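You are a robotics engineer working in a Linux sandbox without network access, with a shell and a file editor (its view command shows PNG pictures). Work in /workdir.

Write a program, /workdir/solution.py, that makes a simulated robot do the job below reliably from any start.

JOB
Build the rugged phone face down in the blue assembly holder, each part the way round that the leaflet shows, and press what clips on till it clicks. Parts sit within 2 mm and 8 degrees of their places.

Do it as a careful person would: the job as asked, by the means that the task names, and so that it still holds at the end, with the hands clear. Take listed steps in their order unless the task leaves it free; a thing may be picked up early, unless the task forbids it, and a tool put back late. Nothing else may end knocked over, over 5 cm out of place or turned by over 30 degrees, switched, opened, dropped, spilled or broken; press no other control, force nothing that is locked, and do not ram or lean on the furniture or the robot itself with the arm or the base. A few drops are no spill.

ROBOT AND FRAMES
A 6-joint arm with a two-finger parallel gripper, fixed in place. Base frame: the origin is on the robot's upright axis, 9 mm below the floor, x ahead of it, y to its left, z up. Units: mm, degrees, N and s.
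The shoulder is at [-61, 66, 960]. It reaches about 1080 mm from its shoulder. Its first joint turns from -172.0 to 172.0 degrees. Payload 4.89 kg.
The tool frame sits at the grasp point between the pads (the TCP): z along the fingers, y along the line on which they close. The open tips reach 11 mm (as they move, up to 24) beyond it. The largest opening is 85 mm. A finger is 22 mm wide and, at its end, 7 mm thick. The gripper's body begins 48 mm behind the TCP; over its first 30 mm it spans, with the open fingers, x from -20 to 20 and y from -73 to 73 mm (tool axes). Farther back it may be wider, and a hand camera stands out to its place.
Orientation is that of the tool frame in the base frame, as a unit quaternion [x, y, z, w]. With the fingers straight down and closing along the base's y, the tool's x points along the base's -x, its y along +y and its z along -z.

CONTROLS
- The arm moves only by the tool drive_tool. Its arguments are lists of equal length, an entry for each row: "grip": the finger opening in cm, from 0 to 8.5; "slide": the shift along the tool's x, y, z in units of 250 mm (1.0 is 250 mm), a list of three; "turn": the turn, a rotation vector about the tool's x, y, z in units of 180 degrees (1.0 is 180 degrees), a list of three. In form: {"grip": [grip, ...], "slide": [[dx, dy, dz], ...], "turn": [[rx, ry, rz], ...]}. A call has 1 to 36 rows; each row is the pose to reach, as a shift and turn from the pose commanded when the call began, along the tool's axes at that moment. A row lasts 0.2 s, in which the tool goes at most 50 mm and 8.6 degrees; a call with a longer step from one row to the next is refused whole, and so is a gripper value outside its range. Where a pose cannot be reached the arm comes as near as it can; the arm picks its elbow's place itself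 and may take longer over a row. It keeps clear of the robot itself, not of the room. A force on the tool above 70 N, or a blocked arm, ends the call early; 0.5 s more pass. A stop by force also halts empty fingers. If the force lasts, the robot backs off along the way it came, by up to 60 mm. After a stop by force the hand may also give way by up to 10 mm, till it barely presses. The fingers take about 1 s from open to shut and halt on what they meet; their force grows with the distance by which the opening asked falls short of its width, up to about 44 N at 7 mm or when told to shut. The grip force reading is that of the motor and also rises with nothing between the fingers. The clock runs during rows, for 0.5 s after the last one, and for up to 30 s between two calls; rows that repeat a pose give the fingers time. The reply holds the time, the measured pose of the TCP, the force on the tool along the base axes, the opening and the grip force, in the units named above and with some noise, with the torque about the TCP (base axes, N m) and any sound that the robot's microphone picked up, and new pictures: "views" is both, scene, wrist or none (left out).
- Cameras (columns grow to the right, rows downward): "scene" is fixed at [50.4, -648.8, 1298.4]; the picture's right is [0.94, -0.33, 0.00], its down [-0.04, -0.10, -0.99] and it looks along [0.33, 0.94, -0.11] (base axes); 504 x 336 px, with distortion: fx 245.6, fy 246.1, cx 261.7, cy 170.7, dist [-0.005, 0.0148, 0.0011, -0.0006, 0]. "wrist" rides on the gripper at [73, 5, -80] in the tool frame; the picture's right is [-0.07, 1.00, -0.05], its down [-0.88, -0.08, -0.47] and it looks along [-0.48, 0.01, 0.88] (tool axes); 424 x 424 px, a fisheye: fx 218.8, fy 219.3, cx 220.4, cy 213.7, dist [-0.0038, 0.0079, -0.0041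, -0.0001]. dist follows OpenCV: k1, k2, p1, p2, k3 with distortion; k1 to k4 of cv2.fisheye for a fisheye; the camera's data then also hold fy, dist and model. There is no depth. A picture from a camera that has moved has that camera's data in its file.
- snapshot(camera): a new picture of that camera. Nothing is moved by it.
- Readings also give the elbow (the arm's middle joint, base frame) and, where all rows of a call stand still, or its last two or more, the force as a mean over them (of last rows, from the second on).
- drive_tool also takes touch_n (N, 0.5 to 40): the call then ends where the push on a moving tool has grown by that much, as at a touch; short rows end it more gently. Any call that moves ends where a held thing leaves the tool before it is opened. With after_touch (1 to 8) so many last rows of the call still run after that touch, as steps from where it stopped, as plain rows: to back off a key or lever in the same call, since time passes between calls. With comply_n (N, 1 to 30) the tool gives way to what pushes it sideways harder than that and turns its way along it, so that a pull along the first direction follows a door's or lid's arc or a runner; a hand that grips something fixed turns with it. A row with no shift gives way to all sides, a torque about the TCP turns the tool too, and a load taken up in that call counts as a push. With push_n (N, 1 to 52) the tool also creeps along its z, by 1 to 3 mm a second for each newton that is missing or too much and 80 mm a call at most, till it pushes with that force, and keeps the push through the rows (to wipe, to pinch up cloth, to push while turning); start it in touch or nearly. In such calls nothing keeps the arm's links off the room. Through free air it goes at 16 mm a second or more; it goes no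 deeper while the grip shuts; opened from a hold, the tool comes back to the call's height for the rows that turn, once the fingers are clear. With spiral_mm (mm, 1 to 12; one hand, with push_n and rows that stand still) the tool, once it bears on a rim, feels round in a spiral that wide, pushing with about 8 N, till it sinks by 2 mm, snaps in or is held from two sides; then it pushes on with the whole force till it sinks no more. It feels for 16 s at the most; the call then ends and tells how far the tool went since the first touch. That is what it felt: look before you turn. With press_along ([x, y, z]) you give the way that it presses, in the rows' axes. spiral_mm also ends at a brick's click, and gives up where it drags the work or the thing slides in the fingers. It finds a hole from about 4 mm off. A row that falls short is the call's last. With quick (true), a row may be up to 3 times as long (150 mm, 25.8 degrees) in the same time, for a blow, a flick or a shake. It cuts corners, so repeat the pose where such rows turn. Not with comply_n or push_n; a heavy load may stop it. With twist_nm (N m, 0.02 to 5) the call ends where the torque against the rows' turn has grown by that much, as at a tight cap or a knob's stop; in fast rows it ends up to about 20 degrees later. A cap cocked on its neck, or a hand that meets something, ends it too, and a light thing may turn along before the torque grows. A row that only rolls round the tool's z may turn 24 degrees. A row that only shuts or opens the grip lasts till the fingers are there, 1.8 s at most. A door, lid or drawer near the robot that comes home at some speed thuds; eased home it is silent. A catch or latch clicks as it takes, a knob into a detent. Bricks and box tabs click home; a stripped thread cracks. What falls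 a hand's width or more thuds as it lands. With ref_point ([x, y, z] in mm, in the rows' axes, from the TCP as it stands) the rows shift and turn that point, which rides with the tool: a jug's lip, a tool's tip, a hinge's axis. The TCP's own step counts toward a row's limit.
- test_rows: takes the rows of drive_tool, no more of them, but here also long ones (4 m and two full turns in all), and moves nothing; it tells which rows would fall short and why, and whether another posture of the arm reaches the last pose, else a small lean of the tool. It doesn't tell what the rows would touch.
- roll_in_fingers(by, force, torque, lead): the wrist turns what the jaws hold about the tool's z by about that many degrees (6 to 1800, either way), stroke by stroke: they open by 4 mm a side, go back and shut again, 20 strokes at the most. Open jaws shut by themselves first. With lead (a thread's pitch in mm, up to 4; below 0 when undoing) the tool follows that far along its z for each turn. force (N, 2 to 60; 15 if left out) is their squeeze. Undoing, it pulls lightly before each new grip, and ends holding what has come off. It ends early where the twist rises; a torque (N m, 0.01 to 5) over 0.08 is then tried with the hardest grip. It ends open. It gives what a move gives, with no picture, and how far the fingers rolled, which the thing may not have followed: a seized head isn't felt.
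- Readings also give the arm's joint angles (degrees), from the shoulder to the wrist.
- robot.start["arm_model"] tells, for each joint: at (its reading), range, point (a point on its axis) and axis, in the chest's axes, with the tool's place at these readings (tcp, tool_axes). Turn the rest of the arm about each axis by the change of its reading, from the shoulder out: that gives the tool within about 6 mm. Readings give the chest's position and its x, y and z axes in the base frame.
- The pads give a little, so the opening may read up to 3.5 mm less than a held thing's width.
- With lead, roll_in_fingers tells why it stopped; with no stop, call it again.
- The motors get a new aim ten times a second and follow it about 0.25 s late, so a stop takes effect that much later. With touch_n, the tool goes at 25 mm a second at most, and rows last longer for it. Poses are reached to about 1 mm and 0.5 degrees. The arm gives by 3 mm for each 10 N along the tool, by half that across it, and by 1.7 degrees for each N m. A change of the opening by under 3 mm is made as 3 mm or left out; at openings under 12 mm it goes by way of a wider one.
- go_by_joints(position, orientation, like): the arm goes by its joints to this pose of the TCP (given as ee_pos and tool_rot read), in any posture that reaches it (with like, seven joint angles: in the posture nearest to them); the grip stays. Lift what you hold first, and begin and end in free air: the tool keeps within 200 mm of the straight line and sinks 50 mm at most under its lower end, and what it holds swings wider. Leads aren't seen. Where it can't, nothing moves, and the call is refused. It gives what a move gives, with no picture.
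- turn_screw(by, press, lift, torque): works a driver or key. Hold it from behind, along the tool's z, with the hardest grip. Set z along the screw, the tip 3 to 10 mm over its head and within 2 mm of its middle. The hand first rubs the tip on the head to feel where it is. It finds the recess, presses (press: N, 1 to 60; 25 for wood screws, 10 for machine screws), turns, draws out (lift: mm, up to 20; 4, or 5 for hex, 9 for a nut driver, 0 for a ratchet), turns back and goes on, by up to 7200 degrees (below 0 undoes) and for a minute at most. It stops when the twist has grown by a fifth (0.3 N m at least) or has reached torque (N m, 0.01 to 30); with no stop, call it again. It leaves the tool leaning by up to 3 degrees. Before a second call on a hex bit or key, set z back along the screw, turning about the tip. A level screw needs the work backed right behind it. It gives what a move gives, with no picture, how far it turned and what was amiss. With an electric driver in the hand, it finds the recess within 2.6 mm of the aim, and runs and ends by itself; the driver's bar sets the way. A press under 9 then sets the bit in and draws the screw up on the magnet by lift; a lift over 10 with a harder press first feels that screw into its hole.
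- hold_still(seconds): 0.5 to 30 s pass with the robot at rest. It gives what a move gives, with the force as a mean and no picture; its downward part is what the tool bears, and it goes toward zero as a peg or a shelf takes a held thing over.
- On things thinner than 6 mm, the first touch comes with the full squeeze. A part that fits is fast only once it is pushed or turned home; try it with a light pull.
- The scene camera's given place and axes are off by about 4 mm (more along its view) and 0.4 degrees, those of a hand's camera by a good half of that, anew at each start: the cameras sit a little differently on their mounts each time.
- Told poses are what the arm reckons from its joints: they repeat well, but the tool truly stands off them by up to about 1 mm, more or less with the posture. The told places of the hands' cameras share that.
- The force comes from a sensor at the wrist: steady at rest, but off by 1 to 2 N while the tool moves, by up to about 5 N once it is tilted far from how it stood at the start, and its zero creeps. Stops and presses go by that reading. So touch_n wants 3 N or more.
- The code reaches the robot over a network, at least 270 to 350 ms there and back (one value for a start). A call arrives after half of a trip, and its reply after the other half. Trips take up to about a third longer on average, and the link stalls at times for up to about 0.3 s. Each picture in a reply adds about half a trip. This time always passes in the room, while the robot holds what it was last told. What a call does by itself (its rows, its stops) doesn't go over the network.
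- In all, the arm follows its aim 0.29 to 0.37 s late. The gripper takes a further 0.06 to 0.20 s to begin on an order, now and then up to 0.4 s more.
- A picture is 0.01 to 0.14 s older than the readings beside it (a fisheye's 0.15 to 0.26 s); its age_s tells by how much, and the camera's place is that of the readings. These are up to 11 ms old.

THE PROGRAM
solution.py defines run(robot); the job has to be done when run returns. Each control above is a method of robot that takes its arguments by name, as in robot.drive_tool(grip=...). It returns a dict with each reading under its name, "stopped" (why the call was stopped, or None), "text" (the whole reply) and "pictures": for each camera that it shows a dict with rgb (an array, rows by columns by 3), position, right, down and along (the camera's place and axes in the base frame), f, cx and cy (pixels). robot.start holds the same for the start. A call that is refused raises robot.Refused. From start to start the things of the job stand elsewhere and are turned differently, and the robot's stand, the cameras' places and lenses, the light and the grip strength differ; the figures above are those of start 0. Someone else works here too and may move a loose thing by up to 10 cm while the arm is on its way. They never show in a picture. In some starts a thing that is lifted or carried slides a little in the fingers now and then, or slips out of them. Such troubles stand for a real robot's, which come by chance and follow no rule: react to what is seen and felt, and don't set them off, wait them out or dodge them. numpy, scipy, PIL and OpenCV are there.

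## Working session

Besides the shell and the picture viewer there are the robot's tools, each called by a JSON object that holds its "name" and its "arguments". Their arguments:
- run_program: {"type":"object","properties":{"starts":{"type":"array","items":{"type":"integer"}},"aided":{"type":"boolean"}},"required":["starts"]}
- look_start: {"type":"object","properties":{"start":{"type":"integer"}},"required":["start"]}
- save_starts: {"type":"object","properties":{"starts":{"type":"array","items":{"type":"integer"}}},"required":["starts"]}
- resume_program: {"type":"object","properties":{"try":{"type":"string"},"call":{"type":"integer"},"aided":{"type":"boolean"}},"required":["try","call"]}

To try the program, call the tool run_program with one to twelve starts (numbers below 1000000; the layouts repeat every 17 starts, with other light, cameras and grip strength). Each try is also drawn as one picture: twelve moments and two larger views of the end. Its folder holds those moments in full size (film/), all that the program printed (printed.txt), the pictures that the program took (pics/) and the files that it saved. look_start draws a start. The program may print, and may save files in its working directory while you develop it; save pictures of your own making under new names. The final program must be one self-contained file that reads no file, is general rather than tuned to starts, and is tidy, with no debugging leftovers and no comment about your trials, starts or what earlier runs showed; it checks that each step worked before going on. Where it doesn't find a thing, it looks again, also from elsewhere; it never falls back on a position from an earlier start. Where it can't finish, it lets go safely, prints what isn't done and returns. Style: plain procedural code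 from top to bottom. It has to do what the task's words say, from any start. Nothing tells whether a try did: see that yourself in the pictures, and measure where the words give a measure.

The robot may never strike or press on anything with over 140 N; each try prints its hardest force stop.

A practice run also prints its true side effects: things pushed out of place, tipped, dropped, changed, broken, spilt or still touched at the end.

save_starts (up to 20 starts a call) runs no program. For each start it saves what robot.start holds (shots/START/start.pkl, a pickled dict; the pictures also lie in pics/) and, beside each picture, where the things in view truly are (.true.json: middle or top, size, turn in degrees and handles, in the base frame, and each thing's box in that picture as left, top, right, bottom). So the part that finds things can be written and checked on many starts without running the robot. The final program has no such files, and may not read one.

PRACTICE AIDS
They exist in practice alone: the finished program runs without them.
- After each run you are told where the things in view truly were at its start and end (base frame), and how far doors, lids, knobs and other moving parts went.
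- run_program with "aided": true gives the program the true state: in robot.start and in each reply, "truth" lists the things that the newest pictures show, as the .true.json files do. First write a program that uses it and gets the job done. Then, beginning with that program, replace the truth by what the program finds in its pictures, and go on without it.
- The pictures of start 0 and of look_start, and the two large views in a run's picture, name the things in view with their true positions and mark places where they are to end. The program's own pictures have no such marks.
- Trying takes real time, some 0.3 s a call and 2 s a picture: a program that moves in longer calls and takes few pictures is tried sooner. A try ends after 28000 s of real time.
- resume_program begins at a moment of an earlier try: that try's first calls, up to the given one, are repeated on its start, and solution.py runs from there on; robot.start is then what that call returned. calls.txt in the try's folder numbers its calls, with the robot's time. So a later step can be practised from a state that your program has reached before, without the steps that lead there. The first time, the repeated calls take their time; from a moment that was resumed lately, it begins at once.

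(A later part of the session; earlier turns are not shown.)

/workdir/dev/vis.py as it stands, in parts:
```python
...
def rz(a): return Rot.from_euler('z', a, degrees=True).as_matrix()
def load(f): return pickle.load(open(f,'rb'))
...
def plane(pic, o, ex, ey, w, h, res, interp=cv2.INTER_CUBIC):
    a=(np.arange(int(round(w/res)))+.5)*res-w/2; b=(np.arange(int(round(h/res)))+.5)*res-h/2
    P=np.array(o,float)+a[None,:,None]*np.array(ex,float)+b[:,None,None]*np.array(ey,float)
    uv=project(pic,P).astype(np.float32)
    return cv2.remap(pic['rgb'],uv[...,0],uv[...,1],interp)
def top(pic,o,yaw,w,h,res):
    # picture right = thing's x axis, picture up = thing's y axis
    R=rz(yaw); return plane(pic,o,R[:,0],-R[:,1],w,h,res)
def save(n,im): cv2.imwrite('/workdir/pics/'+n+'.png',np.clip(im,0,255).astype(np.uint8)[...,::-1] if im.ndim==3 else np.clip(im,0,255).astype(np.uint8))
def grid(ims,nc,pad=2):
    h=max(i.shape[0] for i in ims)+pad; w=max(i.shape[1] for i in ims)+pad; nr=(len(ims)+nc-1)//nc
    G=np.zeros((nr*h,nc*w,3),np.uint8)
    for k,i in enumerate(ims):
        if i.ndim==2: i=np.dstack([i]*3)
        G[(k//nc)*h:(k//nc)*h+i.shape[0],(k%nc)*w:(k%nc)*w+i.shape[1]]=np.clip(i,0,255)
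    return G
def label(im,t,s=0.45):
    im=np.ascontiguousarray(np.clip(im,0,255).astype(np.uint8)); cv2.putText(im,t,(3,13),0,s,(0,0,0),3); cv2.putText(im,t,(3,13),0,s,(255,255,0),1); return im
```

{"name": "run_program", "arguments": {"starts": [0,2,5,7,8,10,13,16,18,31], "aided": true}}

```text
start 0: the program ran to its end; ended at 76 s after 48 calls; force stops 0; side effects: none; picture: runs/008_start0/film.png
truly, at the start (base frame, mm): touch screen module middle [572.0, 721.0, 764.0], turned -89.0 degrees; rugged phone battery middle [710.0, 636.0, 765.0], turned -89.0 degrees; metal mid frame middle [573.0, 634.0, 764.0], turned -89.0 degrees; orange back shell middle [574.0, 547.0, 767.0], turned -89.0 degrees; black lens guard middle [645.0, 182.0, 764.0], turned -90.0 degrees
truly, at the end (base frame, mm): touch screen module middle [572.0, 721.0, 764.0], turned -89.0 degrees; rugged phone battery middle [710.0, 636.0, 765.0], turned -89.0 degrees; metal mid frame middle [573.0, 634.0, 764.0], turned -89.0 degrees; orange back shell middle [574.0, 547.0, 767.0], turned -89.0 degrees; black lens guard middle [645.0, 182.0, 764.0], turned -90.0 degrees

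start 2: the program ran to its end; ended at 66 s after 46 calls; force stops 0; side effects: none; picture: runs/008_start2/film.png
truly, at the start (base frame, mm): touch screen module middle [741.0, 563.0, 759.0], turned 86.0 degrees; logic board middle [876.0, 549.0, 759.0], turned -91.0 degrees; ringer speaker middle [847.0, -41.0, 761.0], turned 100.0 degrees; green port board middle [799.0, 108.0, 761.0], turned -113.0 degrees; rugged phone battery middle [864.0, 466.0, 760.0], turned -95.0 degrees; metal mid frame middle [732.0, 479.0, 760.0], turned -95.0 degrees; orange link strip middle [856.0, 385.0, 760.0], turned -95.0 degrees; orange back shell middle [719.0, 388.0, 762.0], turned 83.0 degrees; black lens guard middle [801.0, 32.0, 761.0], turned -91.0 degrees; module board middle [826.0, 32.0, 752.0], turned -91.0 degrees; square microscope column middle [741.0, -173.0, 770.0], turned -95.0 degrees; black column foot middle [657.0, -278.0, 769.0], turned -95.0 degrees
truly, at the end (base frame, mm): touch screen module middle [741.0, 563.0, 759.0], turned 86.0 degrees; logic board middle [876.0, 549.0, 759.0], turned -91.0 degrees; rugged phone battery middle [864.0, 466.0, 760.0], turned -95.0 degrees; metal mid frame middle [732.0, 479.0, 760.0], turned -95.0 degrees; orange link strip middle [856.0, 385.0, 760.0], turned -95.0 degrees; orange back shell middle [719.0, 388.0, 762.0], turned 83.0 degrees; black lens guard middle [801.0, 32.0, 761.0], turned -91.0 degrees

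start 5: the program ran to its end; ended at 72 s after 48 calls; force stops 0; side effects: none; picture: runs/008_start5/film.png
truly, at the start (base frame, mm): touch screen module middle [593.0, 706.0, 751.0], turned -74.0 degrees; logic board middle [717.0, 741.0, 750.0], turned -74.0 degrees; ringer speaker middle [788.0, 135.0, 752.0], turned -95.0 degrees; green port board middle [690.0, 265.0, 752.0], turned -65.0 degrees; rugged phone battery middle [739.0, 662.0, 752.0], turned -74.0 degrees; metal mid frame middle [615.0, 627.0, 751.0], turned -74.0 degrees; copper shield can middle [826.0, 198.0, 751.0], turned -75.0 degrees; orange link strip middle [761.0, 584.0, 751.0], turned -74.0 degrees; orange back shell middle [637.0, 548.0, 754.0], turned -74.0 degrees; black lens guard middle [713.0, 194.0, 751.0], turned -75.0 degrees; phone parts board middle [665.0, 641.0, 746.0], turned -74.0 degrees; module board middle [739.0, 201.0, 743.0], turned -75.0 degrees
truly, at the end (base frame, mm): touch screen module middle [593.0, 706.0, 751.0], turned -74.0 degrees; logic board middle [717.0, 741.0, 750.0], turned -74.0 degrees; ringer speaker middle [788.0, 135.0, 752.0], turned -95.0 degrees; green port board middle [690.0, 265.0, 752.0], turned -65.0 degrees; rugged phone battery middle [739.0, 662.0, 752.0], turned -74.0 degrees; metal mid frame middle [615.0, 627.0, 751.0], turned -74.0 degrees; copper shield can middle [826.0, 198.0, 751.0], turned -75.0 degrees; orange link strip middle [761.0, 584.0, 751.0], turned -74.0 degrees; orange back shell middle [637.0, 548.0, 754.0], turned -74.0 degrees; black lens guard middle [713.0, 194.0, 751.0], turned -75.0 degrees

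start 7: the program ran to its end; ended at 76 s after 48 calls; force stops 0; side effects: none; picture: runs/008_start7/film.png
truly, at the start (base frame, mm): touch screen module middle [547.0, 758.0, 760.0], turned 94.0 degrees; logic board middle [686.0, 766.0, 759.0], turned -88.0 degrees; ringer speaker middle [714.0, 155.0, 761.0], turned -112.0 degrees; green port board middle [631.0, 290.0, 761.0], turned -109.0 degrees; rugged phone battery middle [687.0, 680.0, 761.0], turned -87.0 degrees; metal mid frame middle [555.0, 673.0, 760.0], turned -87.0 degrees; orange link strip middle [691.0, 598.0, 760.0], turned -87.0 degrees; orange back shell middle [559.0, 589.0, 763.0], turned 93.0 degrees; black lens guard middle [651.0, 216.0, 761.0], turned -79.0 degrees; phone parts board middle [608.0, 676.0, 755.0], turned -87.0 degrees
truly, at the end (base frame, mm): touch screen module middle [547.0, 758.0, 760.0], turned 94.0 degrees; logic board middle [686.0, 766.0, 759.0], turned -88.0 degrees; ringer speaker middle [714.0, 155.0, 761.0], turned -112.0 degrees; green port board middle [631.0, 290.0, 761.0], turned -109.0 degrees; rugged phone battery middle [687.0, 680.0, 761.0], turned -87.0 degrees; metal mid frame middle [555.0, 673.0, 760.0], turned -87.0 degrees; orange link strip middle [691.0, 598.0, 760.0], turned -87.0 degrees; orange back shell middle [559.0, 589.0, 763.0], turned 93.0 degrees; black lens guard middle [651.0, 216.0, 761.0], turned -79.0 degrees; black rubber bumper middle [616.0, 129.0, 761.0], turned 114.0 degrees

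start 8: the program ran to its end; ended at 72 s after 48 calls; force stops 0; side effects: none; picture: runs/008_start8/film.png
truly, at the start (base frame, mm): touch screen module middle [676.0, 523.0, 750.0], turned -91.0 degrees; logic board middle [809.0, 524.0, 749.0], turned -95.0 degrees; ringer speaker middle [666.0, -75.0, 750.0], turned 70.0 degrees; green port board middle [722.0, 75.0, 750.0], turned 26.0 degrees; rugged phone battery middle [811.0, 435.0, 751.0], turned -91.0 degrees; metal mid frame middle [675.0, 437.0, 750.0], turned -91.0 degrees; orange link strip middle [810.0, 350.0, 750.0], turned -91.0 degrees; orange back shell middle [674.0, 350.0, 753.0], turned -91.0 degrees; black lens guard middle [676.0, 20.0, 750.0], turned -131.0 degrees; black column foot middle [564.0, -307.0, 762.0], turned -95.0 degrees; square microscope column middle [654.0, -192.0, 763.0], turned -95.0 degrees; white focus mount middle [698.0, -318.0, 770.0], turned -95.0 degrees; stand parts board middle [704.0, -278.0, 743.0], turned -95.0 degrees; microscope base middle [695.0, -495.0, 745.0], turned -95.0 degrees; stereo microscope head middle [828.0, -321.0, 798.0], turned -95.0 degrees
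truly, at the end (base frame, mm): touch screen module middle [676.0, 523.0, 750.0], turned -91.0 degrees; logic board middle [809.0, 524.0, 749.0], turned -95.0 degrees; green port board middle [722.0, 75.0, 750.0], turned 26.0 degrees; rugged phone battery middle [811.0, 435.0, 751.0], turned -91.0 degrees; metal mid frame middle [675.0, 437.0, 750.0], turned -91.0 degrees; orange link strip middle [810.0, 350.0, 750.0], turned -91.0 degrees; orange back shell middle [674.0, 350.0, 753.0], turned -91.0 degrees; black lens guard middle [676.0, 20.0, 750.0], turned -131.0 degrees; black rubber bumper middle [654.0, 72.0, 750.0], turned -131.0 degrees

start 10: the program ran to its end; ended at 68 s after 46 calls; force stops 0; side effects: none; picture: runs/008_start10/film.png
truly, at the start (base frame, mm): touch screen module middle [761.0, 503.0, 755.0], turned -102.0 degrees; logic board middle [893.0, 469.0, 755.0], turned 84.0 degrees; ringer speaker middle [800.0, -122.0, 757.0], turned -98.0 degrees; green port board middle [707.0, 9.0, 757.0], turned 126.0 degrees; rugged phone battery middle [875.0, 391.0, 756.0], turned -102.0 degrees; metal mid frame middle [743.0, 419.0, 756.0], turned -102.0 degrees; copper shield can middle [837.0, -62.0, 757.0], turned -76.0 degrees; white card reader middle [846.0, -112.0, 757.0], turned 95.0 degrees; orange back shell middle [726.0, 336.0, 758.0], turned -102.0 degrees; black lens guard middle [731.0, -64.0, 757.0], turned -76.0 degrees; black column foot middle [571.0, -354.0, 767.0], turned -97.0 degrees; square microscope column middle [665.0, -242.0, 768.0], turned -97.0 degrees; stand parts board middle [712.0, -329.0, 749.0], turned -97.0 degrees; white focus mount middle [706.0, -369.0, 776.0], turned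 -97.0 degrees
truly, at the end (base frame, mm): touch screen module middle [761.0, 503.0, 755.0], turned -102.0 degrees; logic board middle [893.0, 469.0, 755.0], turned 84.0 degrees; ringer speaker middle [800.0, -122.0, 757.0], turned -98.0 degrees; green port board middle [707.0, 9.0, 757.0], turned 126.0 degrees; rugged phone battery middle [875.0, 391.0, 756.0], turned -102.0 degrees; metal mid frame middle [743.0, 419.0, 756.0], turned -102.0 degrees; copper shield can middle [837.0, -62.0, 757.0], turned -76.0 degrees; white card reader middle [846.0, -112.0, 757.0], turned 95.0 degrees; orange back shell middle [726.0, 336.0, 758.0], turned -102.0 degrees; black lens guard middle [731.0, -64.0, 757.0], turned -76.0 degrees

start 13: the program ran to its end; ended at 72 s after 48 calls; force stops 0; side effects: none; picture: runs/008_start13/film.png
truly, at the start (base frame, mm): touch screen module middle [604.0, 673.0, 753.0], turned -71.0 degrees; logic board middle [723.0, 712.0, 753.0], turned -88.0 degrees; green port board middle [714.0, 230.0, 755.0], turned 103.0 degrees; rugged phone battery middle [752.0, 638.0, 754.0], turned -71.0 degrees; metal mid frame middle [630.0, 596.0, 754.0], turned -71.0 degrees; orange link strip middle [778.0, 562.0, 754.0], turned -71.0 degrees; orange back shell middle [657.0, 519.0, 756.0], turned -71.0 degrees; black lens guard middle [727.0, 157.0, 755.0], turned -80.0 degrees
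truly, at the end (base frame, mm): touch screen module middle [604.0, 673.0, 753.0], turned -71.0 degrees; ringer speaker middle [785.0, 99.0, 755.0], turned -72.0 degrees; rugged phone battery middle [752.0, 638.0, 754.0], turned -71.0 degrees; metal mid frame middle [630.0, 596.0, 754.0], turned -71.0 degrees; orange back shell middle [657.0, 519.0, 756.0], turned -71.0 degrees; black lens guard middle [727.0, 157.0, 755.0], turned -80.0 degrees

start 16: the program ran to its end; ended at 72 s after 48 calls; force stops 0; side effects: none; picture: runs/008_start16/film.png
truly, at the start (base frame, mm): touch screen module middle [539.0, 732.0, 763.0], turned -85.0 degrees; ringer speaker middle [731.0, 119.0, 764.0], turned -71.0 degrees; green port board middle [632.0, 253.0, 764.0], turned -71.0 degrees; rugged phone battery middle [675.0, 651.0, 764.0], turned -87.0 degrees; metal mid frame middle [544.0, 645.0, 763.0], turned -87.0 degrees; orange link strip middle [679.0, 570.0, 763.0], turned -87.0 degrees; orange back shell middle [548.0, 561.0, 766.0], turned -87.0 degrees; black lens guard middle [657.0, 178.0, 763.0], turned -71.0 degrees
truly, at the end (base frame, mm): touch screen module middle [539.0, 732.0, 763.0], turned -85.0 degrees; logic board middle [667.0, 736.0, 762.0], turned 97.0 degrees; rugged phone battery middle [675.0, 651.0, 764.0], turned -87.0 degrees; metal mid frame middle [544.0, 645.0, 763.0], turned -87.0 degrees; orange back shell middle [548.0, 561.0, 766.0], turned -87.0 degrees; black lens guard middle [657.0, 178.0, 763.0], turned -71.0 degrees; black rubber bumper middle [635.0, 86.0, 764.0], turned 109.0 degrees

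start 18: the program ran to its end; ended at 66 s after 48 calls; force stops 0; side effects: none; picture: runs/008_start18/film.png
truly, at the start (base frame, mm): touch screen module middle [614.0, 736.0, 752.0], turned -78.0 degrees; logic board middle [746.0, 765.0, 752.0], turned 86.0 degrees; ringer speaker middle [788.0, 156.0, 754.0], turned -82.0 degrees; green port board middle [716.0, 307.0, 754.0], turned -82.0 degrees; rugged phone battery middle [763.0, 679.0, 753.0], turned -78.0 degrees; metal mid frame middle [631.0, 652.0, 753.0], turned -78.0 degrees; copper shield can middle [833.0, 215.0, 754.0], turned 87.0 degrees; orange link strip middle [779.0, 597.0, 753.0], turned -78.0 degrees; orange back shell middle [648.0, 569.0, 755.0], turned -78.0 degrees; black lens guard middle [728.0, 228.0, 754.0], turned -82.0 degrees; square microscope column middle [699.0, 25.0, 762.0], turned -85.0 degrees; black column foot middle [638.0, -90.0, 762.0], turned -85.0 degrees; white focus mount middle [759.0, -79.0, 769.0], turned -85.0 degrees; stand parts board middle [757.0, -43.0, 745.0], turned -85.0 degrees; stereo microscope head middle [873.0, -61.0, 794.0], turned -85.0 degrees; module board middle [752.0, 232.0, 744.0], turned -82.0 degrees
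truly, at the end (base frame, mm): touch screen module middle [614.0, 736.0, 752.0], turned -78.0 degrees; logic board middle [746.0, 765.0, 752.0], turned 86.0 degrees; ringer speaker middle [788.0, 156.0, 754.0], turned -82.0 degrees; rugged phone battery middle [763.0, 679.0, 753.0], turned -78.0 degrees; metal mid frame middle [631.0, 652.0, 753.0], turned -78.0 degrees; orange link strip middle [779.0, 597.0, 753.0], turned -78.0 degrees; orange back shell middle [648.0, 569.0, 755.0], turned -78.0 degrees; black lens guard middle [728.0, 228.0, 754.0], turned -82.0 degrees

start 31: the program ran to its end; ended at 69 s after 48 calls; force stops 0; side effects: none; picture: runs/008_start31/film.png
truly, at the start (base frame, mm): touch screen module middle [524.0, 653.0, 755.0], turned -90.0 degrees; logic board middle [652.0, 656.0, 755.0], turned -87.0 degrees; ringer speaker middle [590.0, 103.0, 757.0], turned 93.0 degrees; green port board middle [541.0, 239.0, 757.0], turned 64.0 degrees; rugged phone battery middle [651.0, 573.0, 756.0], turned -90.0 degrees; metal mid frame middle [524.0, 572.0, 756.0], turned -90.0 degrees; copper shield can middle [640.0, 147.0, 757.0], turned -91.0 degrees; orange link strip middle [652.0, 494.0, 756.0], turned -90.0 degrees; orange back shell middle [525.0, 492.0, 758.0], turned -90.0 degrees; black lens guard middle [535.0, 172.0, 757.0], turned -91.0 degrees; module board middle [562.0, 172.0, 748.0], turned -91.0 degrees; square microscope column middle [570.0, -43.0, 766.0], turned -85.0 degrees
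truly, at the end (base frame, mm): touch screen module middle [524.0, 653.0, 755.0], turned -90.0 degrees; logic board middle [652.0, 656.0, 755.0], turned -87.0 degrees; ringer speaker middle [590.0, 103.0, 757.0], turned 93.0 degrees; green port board middle [541.0, 239.0, 757.0], turned 64.0 degrees; rugged phone battery middle [651.0, 573.0, 756.0], turned -90.0 degrees; metal mid frame middle [524.0, 572.0, 756.0], turned -90.0 degrees; large camera middle [637.0, 99.0, 757.0], turned 67.0 degrees; copper shield can middle [640.0, 147.0, 757.0], turned -91.0 degrees; orange link strip middle [652.0, 494.0, 756.0], turned -90.0 degrees; orange back shell middle [525.0, 492.0, 758.0], turned -90.0 degrees; black lens guard middle [535.0, 172.0, 757.0], turned -91.0 degrees
```

```bash
cd /workdir/dev; python3 -c "
from vis import *
import glob,os
ds=sorted(glob.glob('../runs/00[78]_*'),key=lambda d:int(d.split('start')[1]))
ims=[];L=[]
for d in ds:
    row=[]
    for n in ('big','holder','small'):
        p=load(d+f'/mid_{n}.pkl'); T={t['name']:t for t in p['truth']}
        z=load(d+'/mid_big.pkl')['position'][2]-215
        c=p['position'].copy(); c[2]=z
        if n=='big': c=(np.array(T['metal mid frame']['centre'])*1.7+T['rugged phone battery']['centre'])/2.7
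        row.append(top(p,c,-90,140 if n=='holder' else 260,260,1))
    ims.append(label(np.hstack(row),d[12:]))
    if os.path.exists(d+'/leaf.pkl'):
        p=load(d+'/leaf.pkl'); t=[t for t in p['truth'] if t['name']=='leaflet'][0]; yaw=t['yaw']+90
        u=rz(yaw)@[1,0,0]; v=rz(yaw)@[0,1,0]; up=u*.5+[0,0,.866]; k=t['size'][0]/426
        o=np.array(t['centre']); o[2]=t['foot_top_z'][0]; o=o-u*t['size'][1]/2+150*k*up
        L.append(label(plane(p,o,-v,-up,420*k,290*k,.85*k),d[12:]))
save('a',grid(ims,3)); save('b',grid(L,4))
"
```

```text
(no output)
```

View /workdir/pics/a.png

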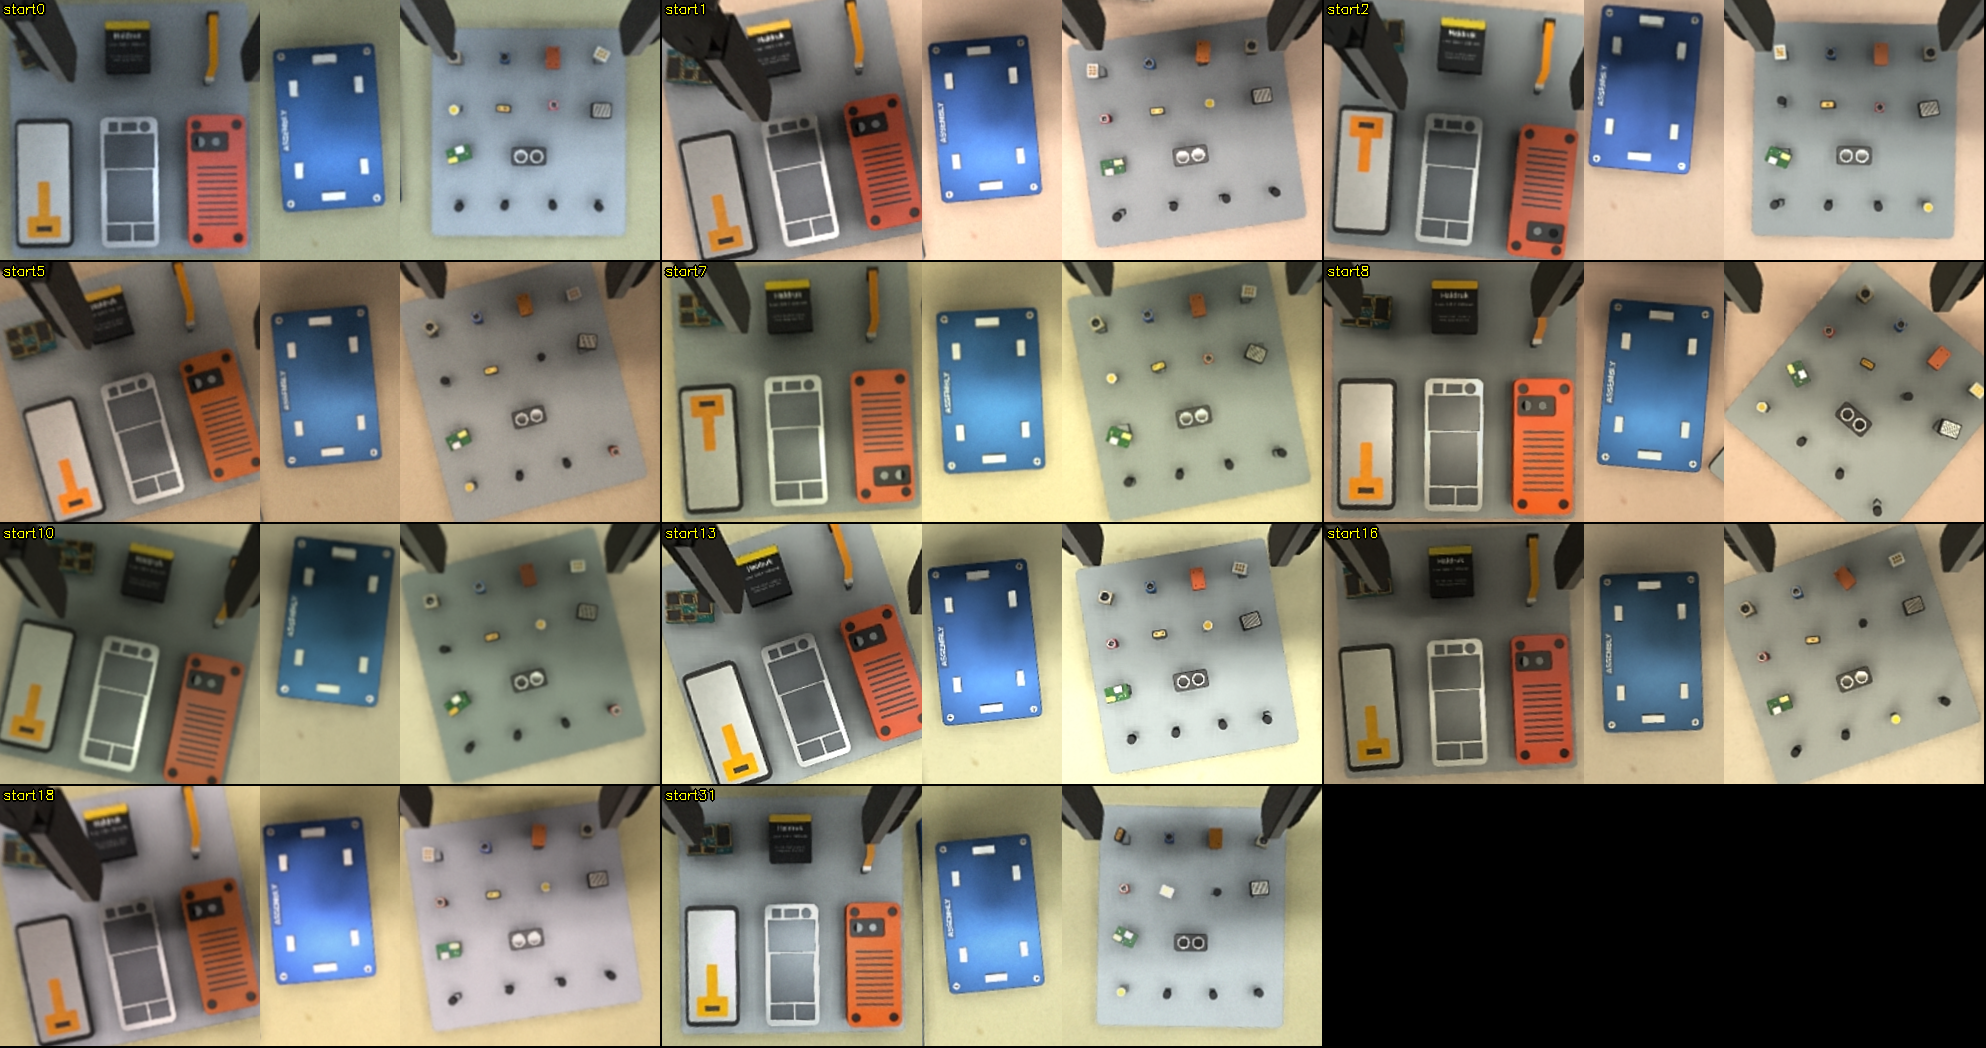

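View /workdir/pics/b.png

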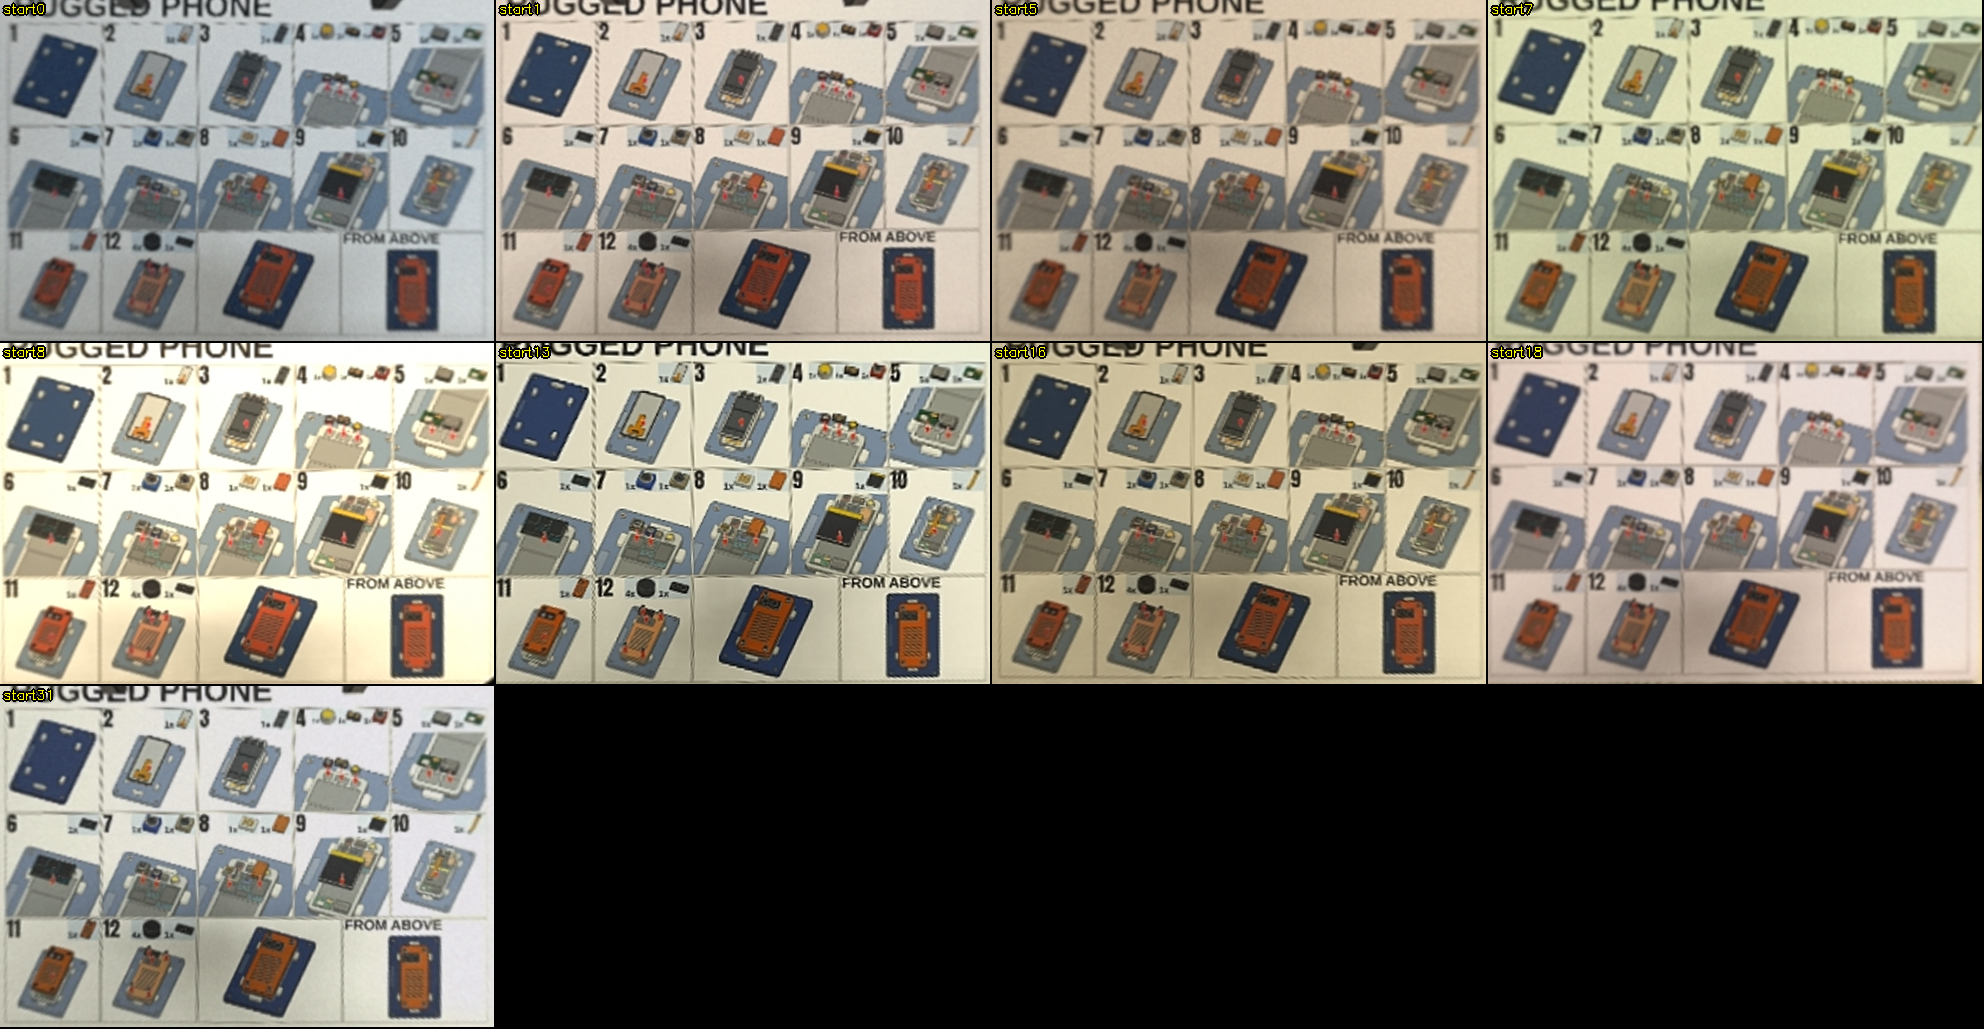

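```bash
cd /workdir
cd dev; cat > eng.py <<'EOF'
import numpy as np, cv2
from scipy.spatial.transform import Rotation as Rot

CAM = {'fix': np.eye(4), 'mount': None, 'blur': 0.9, 'gamma': 1.0}

def pose(p=(0, 0, 0), yaw=0.0, R=None):
    T = np.eye(4); T[:3, 3] = p
    T[:3, :3] = Rot.from_euler('z', yaw, degrees=True).as_matrix() if R is None else R
    return T
def twist(d): return pose(d[:3], R=Rot.from_rotvec(d[3:6]).as_matrix())
def inv(T): return np.linalg.inv(T)
def apply(T, P): return np.asarray(P, float) @ T[:3, :3].T + T[:3, 3]
def yaw_of(T): return np.degrees(np.arctan2(T[1, 0] - T[0, 1], T[0, 0] + T[1, 1]))
def tip_reach(gap): return np.interp(gap, (0, 10, 20, 30, 40, 50, 60, 70, 78, 85), (24.1, 24.4, 24.35, 23.8, 22.8, 21.2, 19.1, 16.4, 13.7, 11.0))

def view(pic, gap):
    R = np.stack([pic['right'], pic['down'], pic['along']], 1)
    told = pose(pic['position'], R=Rot.from_matrix(R).as_matrix())
    return dict(told=told, rgb=(255 * (pic['rgb'] / 255.) ** CAM['gamma']).astype(np.float32), f=np.array([pic['f'], pic['fy']]), c=np.array([pic['cx'], pic['cy']]), k=pic['dist'], gap=gap)
def eye(v): return v['told'] @ CAM['fix']
def hand(v): return v['told'] @ inv(CAM['mount'])
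def pixels(v, P):
    r = np.hypot(P[..., 0], P[..., 1]) + 1e-9; t = np.arctan2(r, P[..., 2]); k = v['k']; t2 = t * t
    return v['c'] + v['f'] * P[..., :2] * (t * (1 + t2 * (k[0] + t2 * (k[1] + t2 * (k[2] + t2 * k[3])))) / r)[..., None]
def rays(v, uv):
    q = (uv - v['c']) / v['f']; td = np.linalg.norm(q, axis=-1) + 1e-9; t = td; k = v['k']
    for _ in range(4):
        t2 = t * t; t = td / (1 + t2 * (k[0] + t2 * (k[1] + t2 * (k[2] + t2 * k[3]))))
    return np.concatenate([q * (np.sin(t) / td)[..., None], np.cos(t)[..., None]], -1)

from functools import lru_cache
@lru_cache(maxsize=4096)
def outline(x, y, w, h, r, skew=0.0):
    r = max(0.01, min(r, w / 2, h / 2)); pts = []
    for k, (sx, sy) in enumerate(((1, 1), (-1, 1), (-1, -1), (1, -1))):
        a = (k + np.linspace(0, 1, 7 if r > 1.2 else 3)) * np.pi / 2
        pts += list(np.stack([sx * (w / 2 - r) + r * np.cos(a), sy * (h / 2 - r) + r * np.sin(a)], 1))
    out = np.concatenate([np.linspace(a, b, int(np.ceil(np.linalg.norm(b - a) / 6 - 1e-6)), endpoint=False) for a, b in zip(pts, pts[1:] + pts[:1])])
    out[:, 0] += skew * out[:, 1]
    return out + (x, y)

def paint(canvas, to_px, layers, at, palette, key):
    """at: the camera's place in the body's own axes; to_px maps body points to the canvas."""
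    def label(colour, face): return palette.setdefault((key, colour, face), len(palette))
    def px(xy, z): return np.round(16 * np.clip(to_px(np.column_stack([xy, np.full(len(xy), z)])), -2e4, 2e4)).astype(np.int32)
    for colour, x, y, w, h, r, z0, z1, *skew in layers:
        xy = outline(x, y, w, h, r, *skew)
        if z1 < z0:
            cv2.fillPoly(canvas, [px(xy, z0)], label(colour, 3), shift=4)
            q = xy + (at[:2] - xy) * (z0 - z1) / (at[2] - z1) - (x, y)
            r = min(r, w / 2, h / 2); core = np.clip(q, (r - w / 2, r - h / 2), (w / 2 - r, h / 2 - r)); d = q - core
            q = core + d * np.minimum(1, r / (np.linalg.norm(d, axis=1, keepdims=True) + 1e-9))
            cv2.fillPoly(canvas, [px(q + (x, y), z0)], label(colour, 0), shift=4)
            continue
        top = px(xy, z1)
        if z1 > z0:
            foot = px(xy, z0); e = np.roll(xy, -1, 0) - xy
            seen = e[:, 1] * (at[0] - xy[:, 0]) - e[:, 0] * (at[1] - xy[:, 1]) > 0
            quads = np.stack([top, np.roll(top, -1, 0), np.roll(foot, -1, 0), foot], 1)
            for face, which in ((1, abs(e[:, 0]) > abs(e[:, 1])), (2, abs(e[:, 0]) <= abs(e[:, 1]))):
                if (seen & which).any(): cv2.fillPoly(canvas, quads[seen & which], label(colour, face), shift=4)
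        cv2.fillPoly(canvas, [top], label(colour, 0), shift=4)

def open_pixels(v):
    """Pixels that show neither the gripper nor the lens's rim."""
    m = np.zeros(v['rgb'].shape[:2], np.uint8); n = m.shape[0]
    cv2.circle(m, (n // 2, n // 2), int(0.51 * n), 1, -1)
    T = inv(CAM['mount'] @ CAM['fix']); g = v['gap'] / 2; tip = tip_reach(v['gap'])
    for s in (-1, 1):
        for x, y0, y1, z0, z1 in ((12, g - 0.4, g + 9, tip - 38, tip + 0.8), (15, g + 5, g + 20, tip - 60, tip - 20), (21, g - 5, g + 42, tip - 62, tip - 37), (22, 0, 80, -70, -30)):
            P = np.array([(a, s * b, c) for a in (-x, x) for b in np.linspace(y0, y1, 4) for c in np.linspace(z0, z1, 4)])
            cv2.fillConvexPoly(m, cv2.convexHull(np.round(16 * pixels(v, apply(T, P))).astype(np.int32)), 0, shift=4)
    return m

def blur(a, s): return cv2.GaussianBlur(a, (0, 0), s).reshape(a.shape)

def window(v, layers, T, scale, margin=4):
    C = inv(eye(v)) @ T
    P = np.concatenate([np.column_stack([outline(*l[1:6], *l[8:]), np.full(len(outline(*l[1:6], *l[8:])), z)]) for l in layers for z in l[6:8]])
    uv = pixels(v, apply(C, P * scale)); n = v['rgb'].shape[0]
    lo = np.clip(np.floor(uv.min(0)).astype(int) - margin - 3, 0, n); hi = np.clip(np.ceil(uv.max(0)).astype(int) + margin + 4, 0, n)
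    if (hi - lo).min() < 8: return None
    m = np.zeros((hi - lo)[::-1], np.uint8); cv2.fillConvexPoly(m, cv2.convexHull(np.round(uv - lo).astype(np.int32)), 1)
    m = cv2.dilate(m, cv2.getStructuringElement(cv2.MORPH_ELLIPSE, (2 * margin + 1,) * 2))
    if 'open' not in v: v['open'] = open_pixels(v)
    m = m * v['open'][lo[1]:hi[1], lo[0]:hi[0]]
    return (lo, hi, m.astype(np.float32)) if m.sum() > 40 else None

def cover(v, bodies, scale, lo, hi):
    w, h = hi - lo; ss = 8 if w * h < 9000 else 4
    canvas = np.zeros((h * ss, w * ss), np.uint8); palette = {(None, 'back', 0): 0}
    for key, (layers, T) in enumerate(bodies):
        C = inv(eye(v)) @ T
        paint(canvas, lambda P: (pixels(v, apply(C, P * scale)) - lo + 0.5) * ss - 0.5, layers, inv(C)[:3, 3] / scale, palette, key)
    cell = (np.arange(h * ss) // ss * w)[:, None] + np.arange(w * ss) // ss
    M = np.bincount((cell * len(palette) + canvas).ravel(), minlength=w * h * len(palette)).reshape(h, w, -1).astype(np.float32) / ss ** 2
    used = M.sum((0, 1)) > 0
    return blur(np.ascontiguousarray(M[..., used]), CAM['blur']), [k for k, u in zip(palette, used) if u]

def detail(a, m):
    m = m[..., None]
    return blur(a * m, 0.6) / (blur(m, 0.6) + 1e-6) - blur(a * m, 3.0) / (blur(m, 3.0) + 1e-6)

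def compare(v, bodies, scale, win, colours):
    lo, hi, m = win; on = m > 0
    M, keys = cover(v, bodies, scale, lo, hi)
    I = v['rgb'][lo[1]:hi[1], lo[0]:hi[0]]
    A = detail(M, m)[on]; b = detail(I, m)[on]
    usual = np.array([colours[k[1]] for k in keys], np.float32) * np.array([[(1, .8, .8, 1.2)[k[2]]] for k in keys], np.float32)
    usual = usual * I[on].mean(0) / (M[on] @ usual).mean(0)
    w = np.ones(len(b), np.float32)
    for _ in range(3):
        Aw = A * w[:, None]
        c = usual + np.linalg.solve(Aw.T @ A + 0.05 * np.eye(len(keys)), Aw.T @ (b - A @ usual))
        r = b - A @ c; e = (r * r).sum(1); s2 = 6 * np.median(e) + 0.08 * (b * b).sum(1).mean()
        w = 1 / (1 + e / s2)
    return dict(model=(M @ c).astype(np.float32), r=r, w=w, b=b, s2=s2, I=I, c=dict(zip(keys, c)), M=M)

def normal_equations(v, bodies, i, scale, colours, margin=4):
    """Unknowns: the body's shift and turn in its own axes, its scale, and the camera's shift and turn."""
    layers, T = bodies[i]
    win = window(v, layers, T, scale, margin)
    if win is None: return None
    lo, hi, m = win; on = m > 0
    q = compare(v, bodies, scale, win, colours)
    C = inv(eye(v)) @ T; R = C[:3, :3]; B = inv(C)
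    uv = np.stack(np.meshgrid(np.arange(lo[0], hi[0]), np.arange(lo[1], hi[1])), -1)
    d = rays(v, uv); z = max(l[7] for l in layers) * scale - 1
    P = d * np.clip((z - B[2, 3]) / np.minimum(d @ B[2, :3], -1e-3), 20, 900)[..., None]
    base = pixels(v, P); D = np.stack([(pixels(v, P + 0.01 * e) - base) / 0.01 for e in np.eye(3)], -1)
    gy, gx = np.gradient(q['model'], axis=(0, 1))
    G = -(gx[..., None] * D[..., None, 0, :] + gy[..., None] * D[..., None, 1, :])
    G = detail(G.reshape(m.shape + (9,)).astype(np.float32), m)[on].reshape(-1, 3, 3)
    P = P[on][:, None]; Q = apply(B, P); GB = G @ R
    J = np.concatenate([GB, np.cross(Q, GB), (GB * Q).sum(-1, keepdims=True), -G, -np.cross(P, G)], -1).reshape(-1, 13)
    w = np.repeat(q['w'], 3) / q['s2']
    q['H'] = (J * w[:, None]).T @ J; q['g'] = J.T @ (w * q['r'].ravel()); q['m'] = m
    q['score'] = 1 - (q['r'] ** 2).sum() / (q['b'] ** 2).sum()
    return q

def fit(views, bodies, i, scale, colours, free=(0, 1, 2, 5), rounds=12):
    bodies = list(bodies); free = list(free)
    for _ in range(rounds):
        qs = [q for q in (normal_equations(v, bodies, i, scale, colours) for v in views) if q]
        H = sum(q['H'] for q in qs); g = sum(q['g'] for q in qs); d = np.zeros(13)
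        d[free] = np.linalg.solve(H[np.ix_(free, free)] + 1e-3 * np.eye(len(free)), g[free])
        bodies[i] = (bodies[i][0], bodies[i][1] @ twist(d[:6])); scale *= 1 + d[6]
        CAM['fix'] = CAM['fix'] @ twist(d[7:])
        if abs(d * [1, 1, 1, 20, 20, 20, 50, 1, 1, 1, 100, 100, 100]).max() < 0.02: break
    return bodies[i][1], scale, qs
EOF
cat > models0.py <<'EOF'
COLOURS = dict(back=(120,122,125), black=(35,35,37), dark=(62,63,66), steel=(175,175,178), white=(215,213,208), amber=(205,135,25), orange=(205,80,30), gold=(190,155,80),
    teal=(25,80,85), green=(40,105,50), yellow=(210,175,35), copper=(195,105,50), red=(170,40,42), blue=(35,70,150), beige=(170,158,125), plate=(35,75,135), grey=(110,110,112))
M = {}
M['holder'] = [('plate',0,0,100,165,5,-10,0)] + [('steel',x,y,7,7,9,0,0) for x in (-42,42) for y in (-72,72)] + [('white',x,y,8,16,1,0,6) for x in (-32.5,32.5) for y in (-41,41)] + [('white',0,y,23,8,1,0,6) for y in (-68,68)]
M['screen'] = [('black',0,0,56,127,7,0,4),('steel',0,0,50,116.4,3,4,4),('amber',0,-20,11,43.6,1.5,4,4),('amber',0,-42.5,32.6,21,1.5,4,4),('dark',0,-44.7,15.4,5.9,0,4,4)]
M['frame'] = [('steel',0,0,56,127,7,0,5)] + [('dark',*p,5,3.5) for p in ((-15.4,53.8,8.8,8.8,.3),(0,53.8,15,7.8,.3),(15.4,53.8,10.1,10.1,9),(0,30.1,48.5,33.2,.3),(0,-13.6,45.3,50.6,.3),(-10.9,-49,24,16.1,.3),(13.2,-49,20,16.1,.3))]
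M['shell'] = [('orange',0,0,56,127,7,0,9.3)] + [('black',x,y,9,9,9,9.3,7.8) for x in (-19.3,19.3) for y in (-53.9,53.9)] + [('black',-6.7,37.8,35,18.8,2,9.3,7.8),('grey',-15.4,37.8,10.5,10.5,9,7.8,7.8),('grey',0,37.8,8,8,9,7.8,7.8)] + [('dark',0,13.6-6.78*i,38.6,2.4,9,9.3,9.3) for i in range(9)]
SO = ((-15.5,7.8,12.8,12.8),(0,7.8,9.7,9.7),(15.5,3.1,14,21.7),(-15.1,-8.5,14,11),(0,-11.7,11.6,5.8))
M['logic'] = [('teal',0,0,48,32.7,1,0,1.5)] + [('gold',x,y,w+1.8,h+1.8,.5,1.5,2.9) for x,y,w,h in SO] + [('dark',x,y,w,h,.2,2.9,1.6) for x,y,w,h in SO]
M['battery'] = [('black',0,0,44.4,50,1,0,6),('yellow',0,20.8,43.6,7.6,.3,6,6),('grey',0,10.3,26,4.5,0,6,6)]
M['link'] = [('black',1.5,32,11,5.2,.3,0,4.5),('white',-2.7,-32.4,8.6,4.6,.3,0,4.8),('amber',-.6,-24.2,8.2,11.8,0,4.2,4.8,.356),('amber',1.5,6.1,8.2,48.8,0,4.2,4.8)]
M['ringer'] = [('black',0,0,19.3,15.3,1.5,0,5.8),('steel',0,0,16.3,12.6,1,5.8,5.8)] + [('dark',2.1*i,0,1,10.5,.4,5.8,5.8) for i in range(-3,4)]
M['port'] = [('green',0,0,23.3,15.4,1,0,2.5),('gold',7,3.4,8.7,5,.3,2.5,3),('white',-1.9,-4.3,8.1,6.8,.5,2.5,5.6)]
M['shield'] = [('copper',0,0,13.4,21.2,1,0,5)] + [('dark',x,y,1.2,1.2,9,5,5) for x in (-3.4,3.4) for y in (-6.8,6.8)]
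M['guard'] = [('dark',0,0,34.6,18.3,2.5,0,4.5)] + [('white',x,0,12.8,12.8,9,4.5,5) for x in (-7.8,7.8)] + [('black',x,0,9.6,9.6,9,5,5) for x in (-7.8,7.8)]
M['ear'] = [('black',0,0,14.3,7.2,1.5,0,5.2),('gold',0,0,11.5,4.8,1.2,5.2,5.2)]
M['selfie'] = [('red',0,0,8.2,8.2,.8,0,4.5),('white',0,0,7.4,7.4,9,4.5,6),('black',0,0,5.3,5.3,9,6,6)]
M['wide'] = [('blue',0,0,9.2,9.2,.8,0,4.5),('steel',0,0,8.3,8.3,9,4.5,6),('black',0,0,6,6,9,6,6)]
M['large'] = [('beige',0,0,12.2,12.2,.8,0,4.5),('white',0,0,11,11,9,4.5,6),('black',0,0,8,8,9,6,6)]
M['reader'] = [('white',0,0,13.4,10.5,.5,0,5)] + [('gold',x,y,2.4,3,.2,5,5) for x in (-3.4,0,3.4) for y in (-2.1,2.1)]
M['bumper'] = [('black',0,0,8.3,8.3,9,0,5.5)]
M['motor'] = [('steel',0,0,9.4,9.4,9,0,5.3),('yellow',0,0,6.8,6.8,9,5.3,5.3)]
NAMES = dict(screen='touch screen module',frame='metal mid frame',shell='orange back shell',logic='logic board',battery='rugged phone battery',link='orange link strip',ringer='ringer speaker',port='green port board',shield='copper shield can',guard='black lens guard',ear='ear speaker',selfie='red selfie camera',wide='blue wide camera',large='large camera',reader='white card reader',bumper='black rubber bumper',motor='coin motor')
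EOF
cat > t1.py <<'EOF'
from eng import *; from models0 import *; import vis, time, sys
np.set_printoptions(precision=2,suppress=True,linewidth=150)
ps=[vis.load(f'../runs/005_start14/cal{i}.pkl') for i in range(15)]
vs=[view(p,p['gap']) for p in ps]
ms=[inv(pose(p['p'],R=p['R']))@v['told'] for p,v in zip(ps,vs)]
CAM['mount']=pose(np.mean([m[:3,3] for m in ms],0),R=Rot.from_matrix([m[:3,:3] for m in ms]).mean().as_matrix())
print(np.std([m[:3,3] for m in ms],0))
T=pose((524,572,753.4),-90); s=.96; t=time.time()
for b in (3,2,1):
    CAM['blur']=b; v2=[dict(v,rgb=blur(v['rgb'],b)) for v in vs] if b>1 else vs
    T,s,qs=fit(v2,[(M['frame'],T)],0,s,COLOURS,free=(0,1,2,5,6,7,8,9,10,11,12))
    print(T[:3,3],yaw_of(T),s,CAM['fix'][:3,3],Rot.from_matrix(CAM['fix'][:3,:3]).as_rotvec(degrees=True),np.array([q['score'] for q in qs]),time.time()-t)
for v in vs:
    U,_,q=fit([v],[(M['frame'],T)],0,s,COLOURS,free=range(6)); print(U[:3,3]-T[:3,3],Rot.from_matrix(U[:3,:3]@T[:3,:3].T).as_rotvec(degrees=True))
for g in (.7,1,1.5,2.2):
  CAM['gamma']=g; vs=[view(p,p['gap']) for p in ps]; o=[]
  for b in (.4,.6,.8,1.0):
    CAM['blur']=b; o.append(np.mean([normal_equations(v,[(M['frame'],T)],0,s,COLOURS)['score'] for v in vs]))
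  print(g,np.array(o)*100)
EOF
python3 t1.py
```

```text
[0.16 0.22 0.15]
[524.07 571.36 752.4 ] -89.61809589178188 0.9594373863950764 [-2.47  1.64 -3.27] [ 0.03  0.41 -0.1 ] [0.82 0.87 0.88 0.86 0.87 0.87 0.85 0.77 0.87 0.88 0.9  0.85 0.81 0.8  0.68] 4.746200799942017
[524.07 571.38 751.91] -89.62722099367093 0.960645297910236 [-2.54  1.47 -3.28] [-0.02  0.43 -0.08] [0.84 0.88 0.9  0.89 0.88 0.88 0.87 0.79 0.89 0.9  0.9  0.88 0.85 0.82 0.71] 7.749600172042847
[524.07 571.42 751.8 ] -89.61760164553895 0.9602235401027857 [-2.57  1.42 -3.23] [-0.02  0.46 -0.09] [0.77 0.81 0.84 0.83 0.83 0.78 0.81 0.74 0.83 0.84 0.82 0.81 0.81 0.8  0.7 ] 8.813016891479492
[ 0.25  0.06 -0.03] [-0.21 -0.13 -0.04]
[ 0.13  0.13 -0.65] [ 0.01  0.27 -0.03]
[ 0.05 -0.08 -0.09] [ 0.02 -0.29  0.09]
[ 0.01 -0.12  0.38] [-0.25 -0.1  -0.03]
[-0.18 -0.08 -1.15] [-1.28 -0.06 -0.04]
[ 0.12 -0.05  0.26] [-1.17  0.49  0.03]
[ 0.15  0.04 -0.06] [0.42 0.41 0.02]
[-0.27  0.23  0.29] [ 0.65 -0.23  0.03]
[-0.1  -0.09 -0.17] [-0.87 -0.16  0.06]
[ 0.02 -0.06  0.11] [-0.57  0.26 -0.  ]
[ 0.03 -0.19 -0.1 ] [-0.45  0.27  0.04]
[-0.09 -0.12 -0.12] [-0.32 -0.05 -0.09]
[-0.17 -0.1   0.21] [-0.77  0.04 -0.01]
[-0.12  0.08  0.09] [-0.52 -0.32  0.13]
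[-0.22 -0.03  0.27] [-0.53  0.02  0.  ]
0.7 [82.91 84.3  84.   82.45]
1 [80.43 81.8  81.51 80.02]
1.5 [74.74 76.05 75.84 74.5 ]
2.2 [65.52 66.78 66.67 65.55]
```

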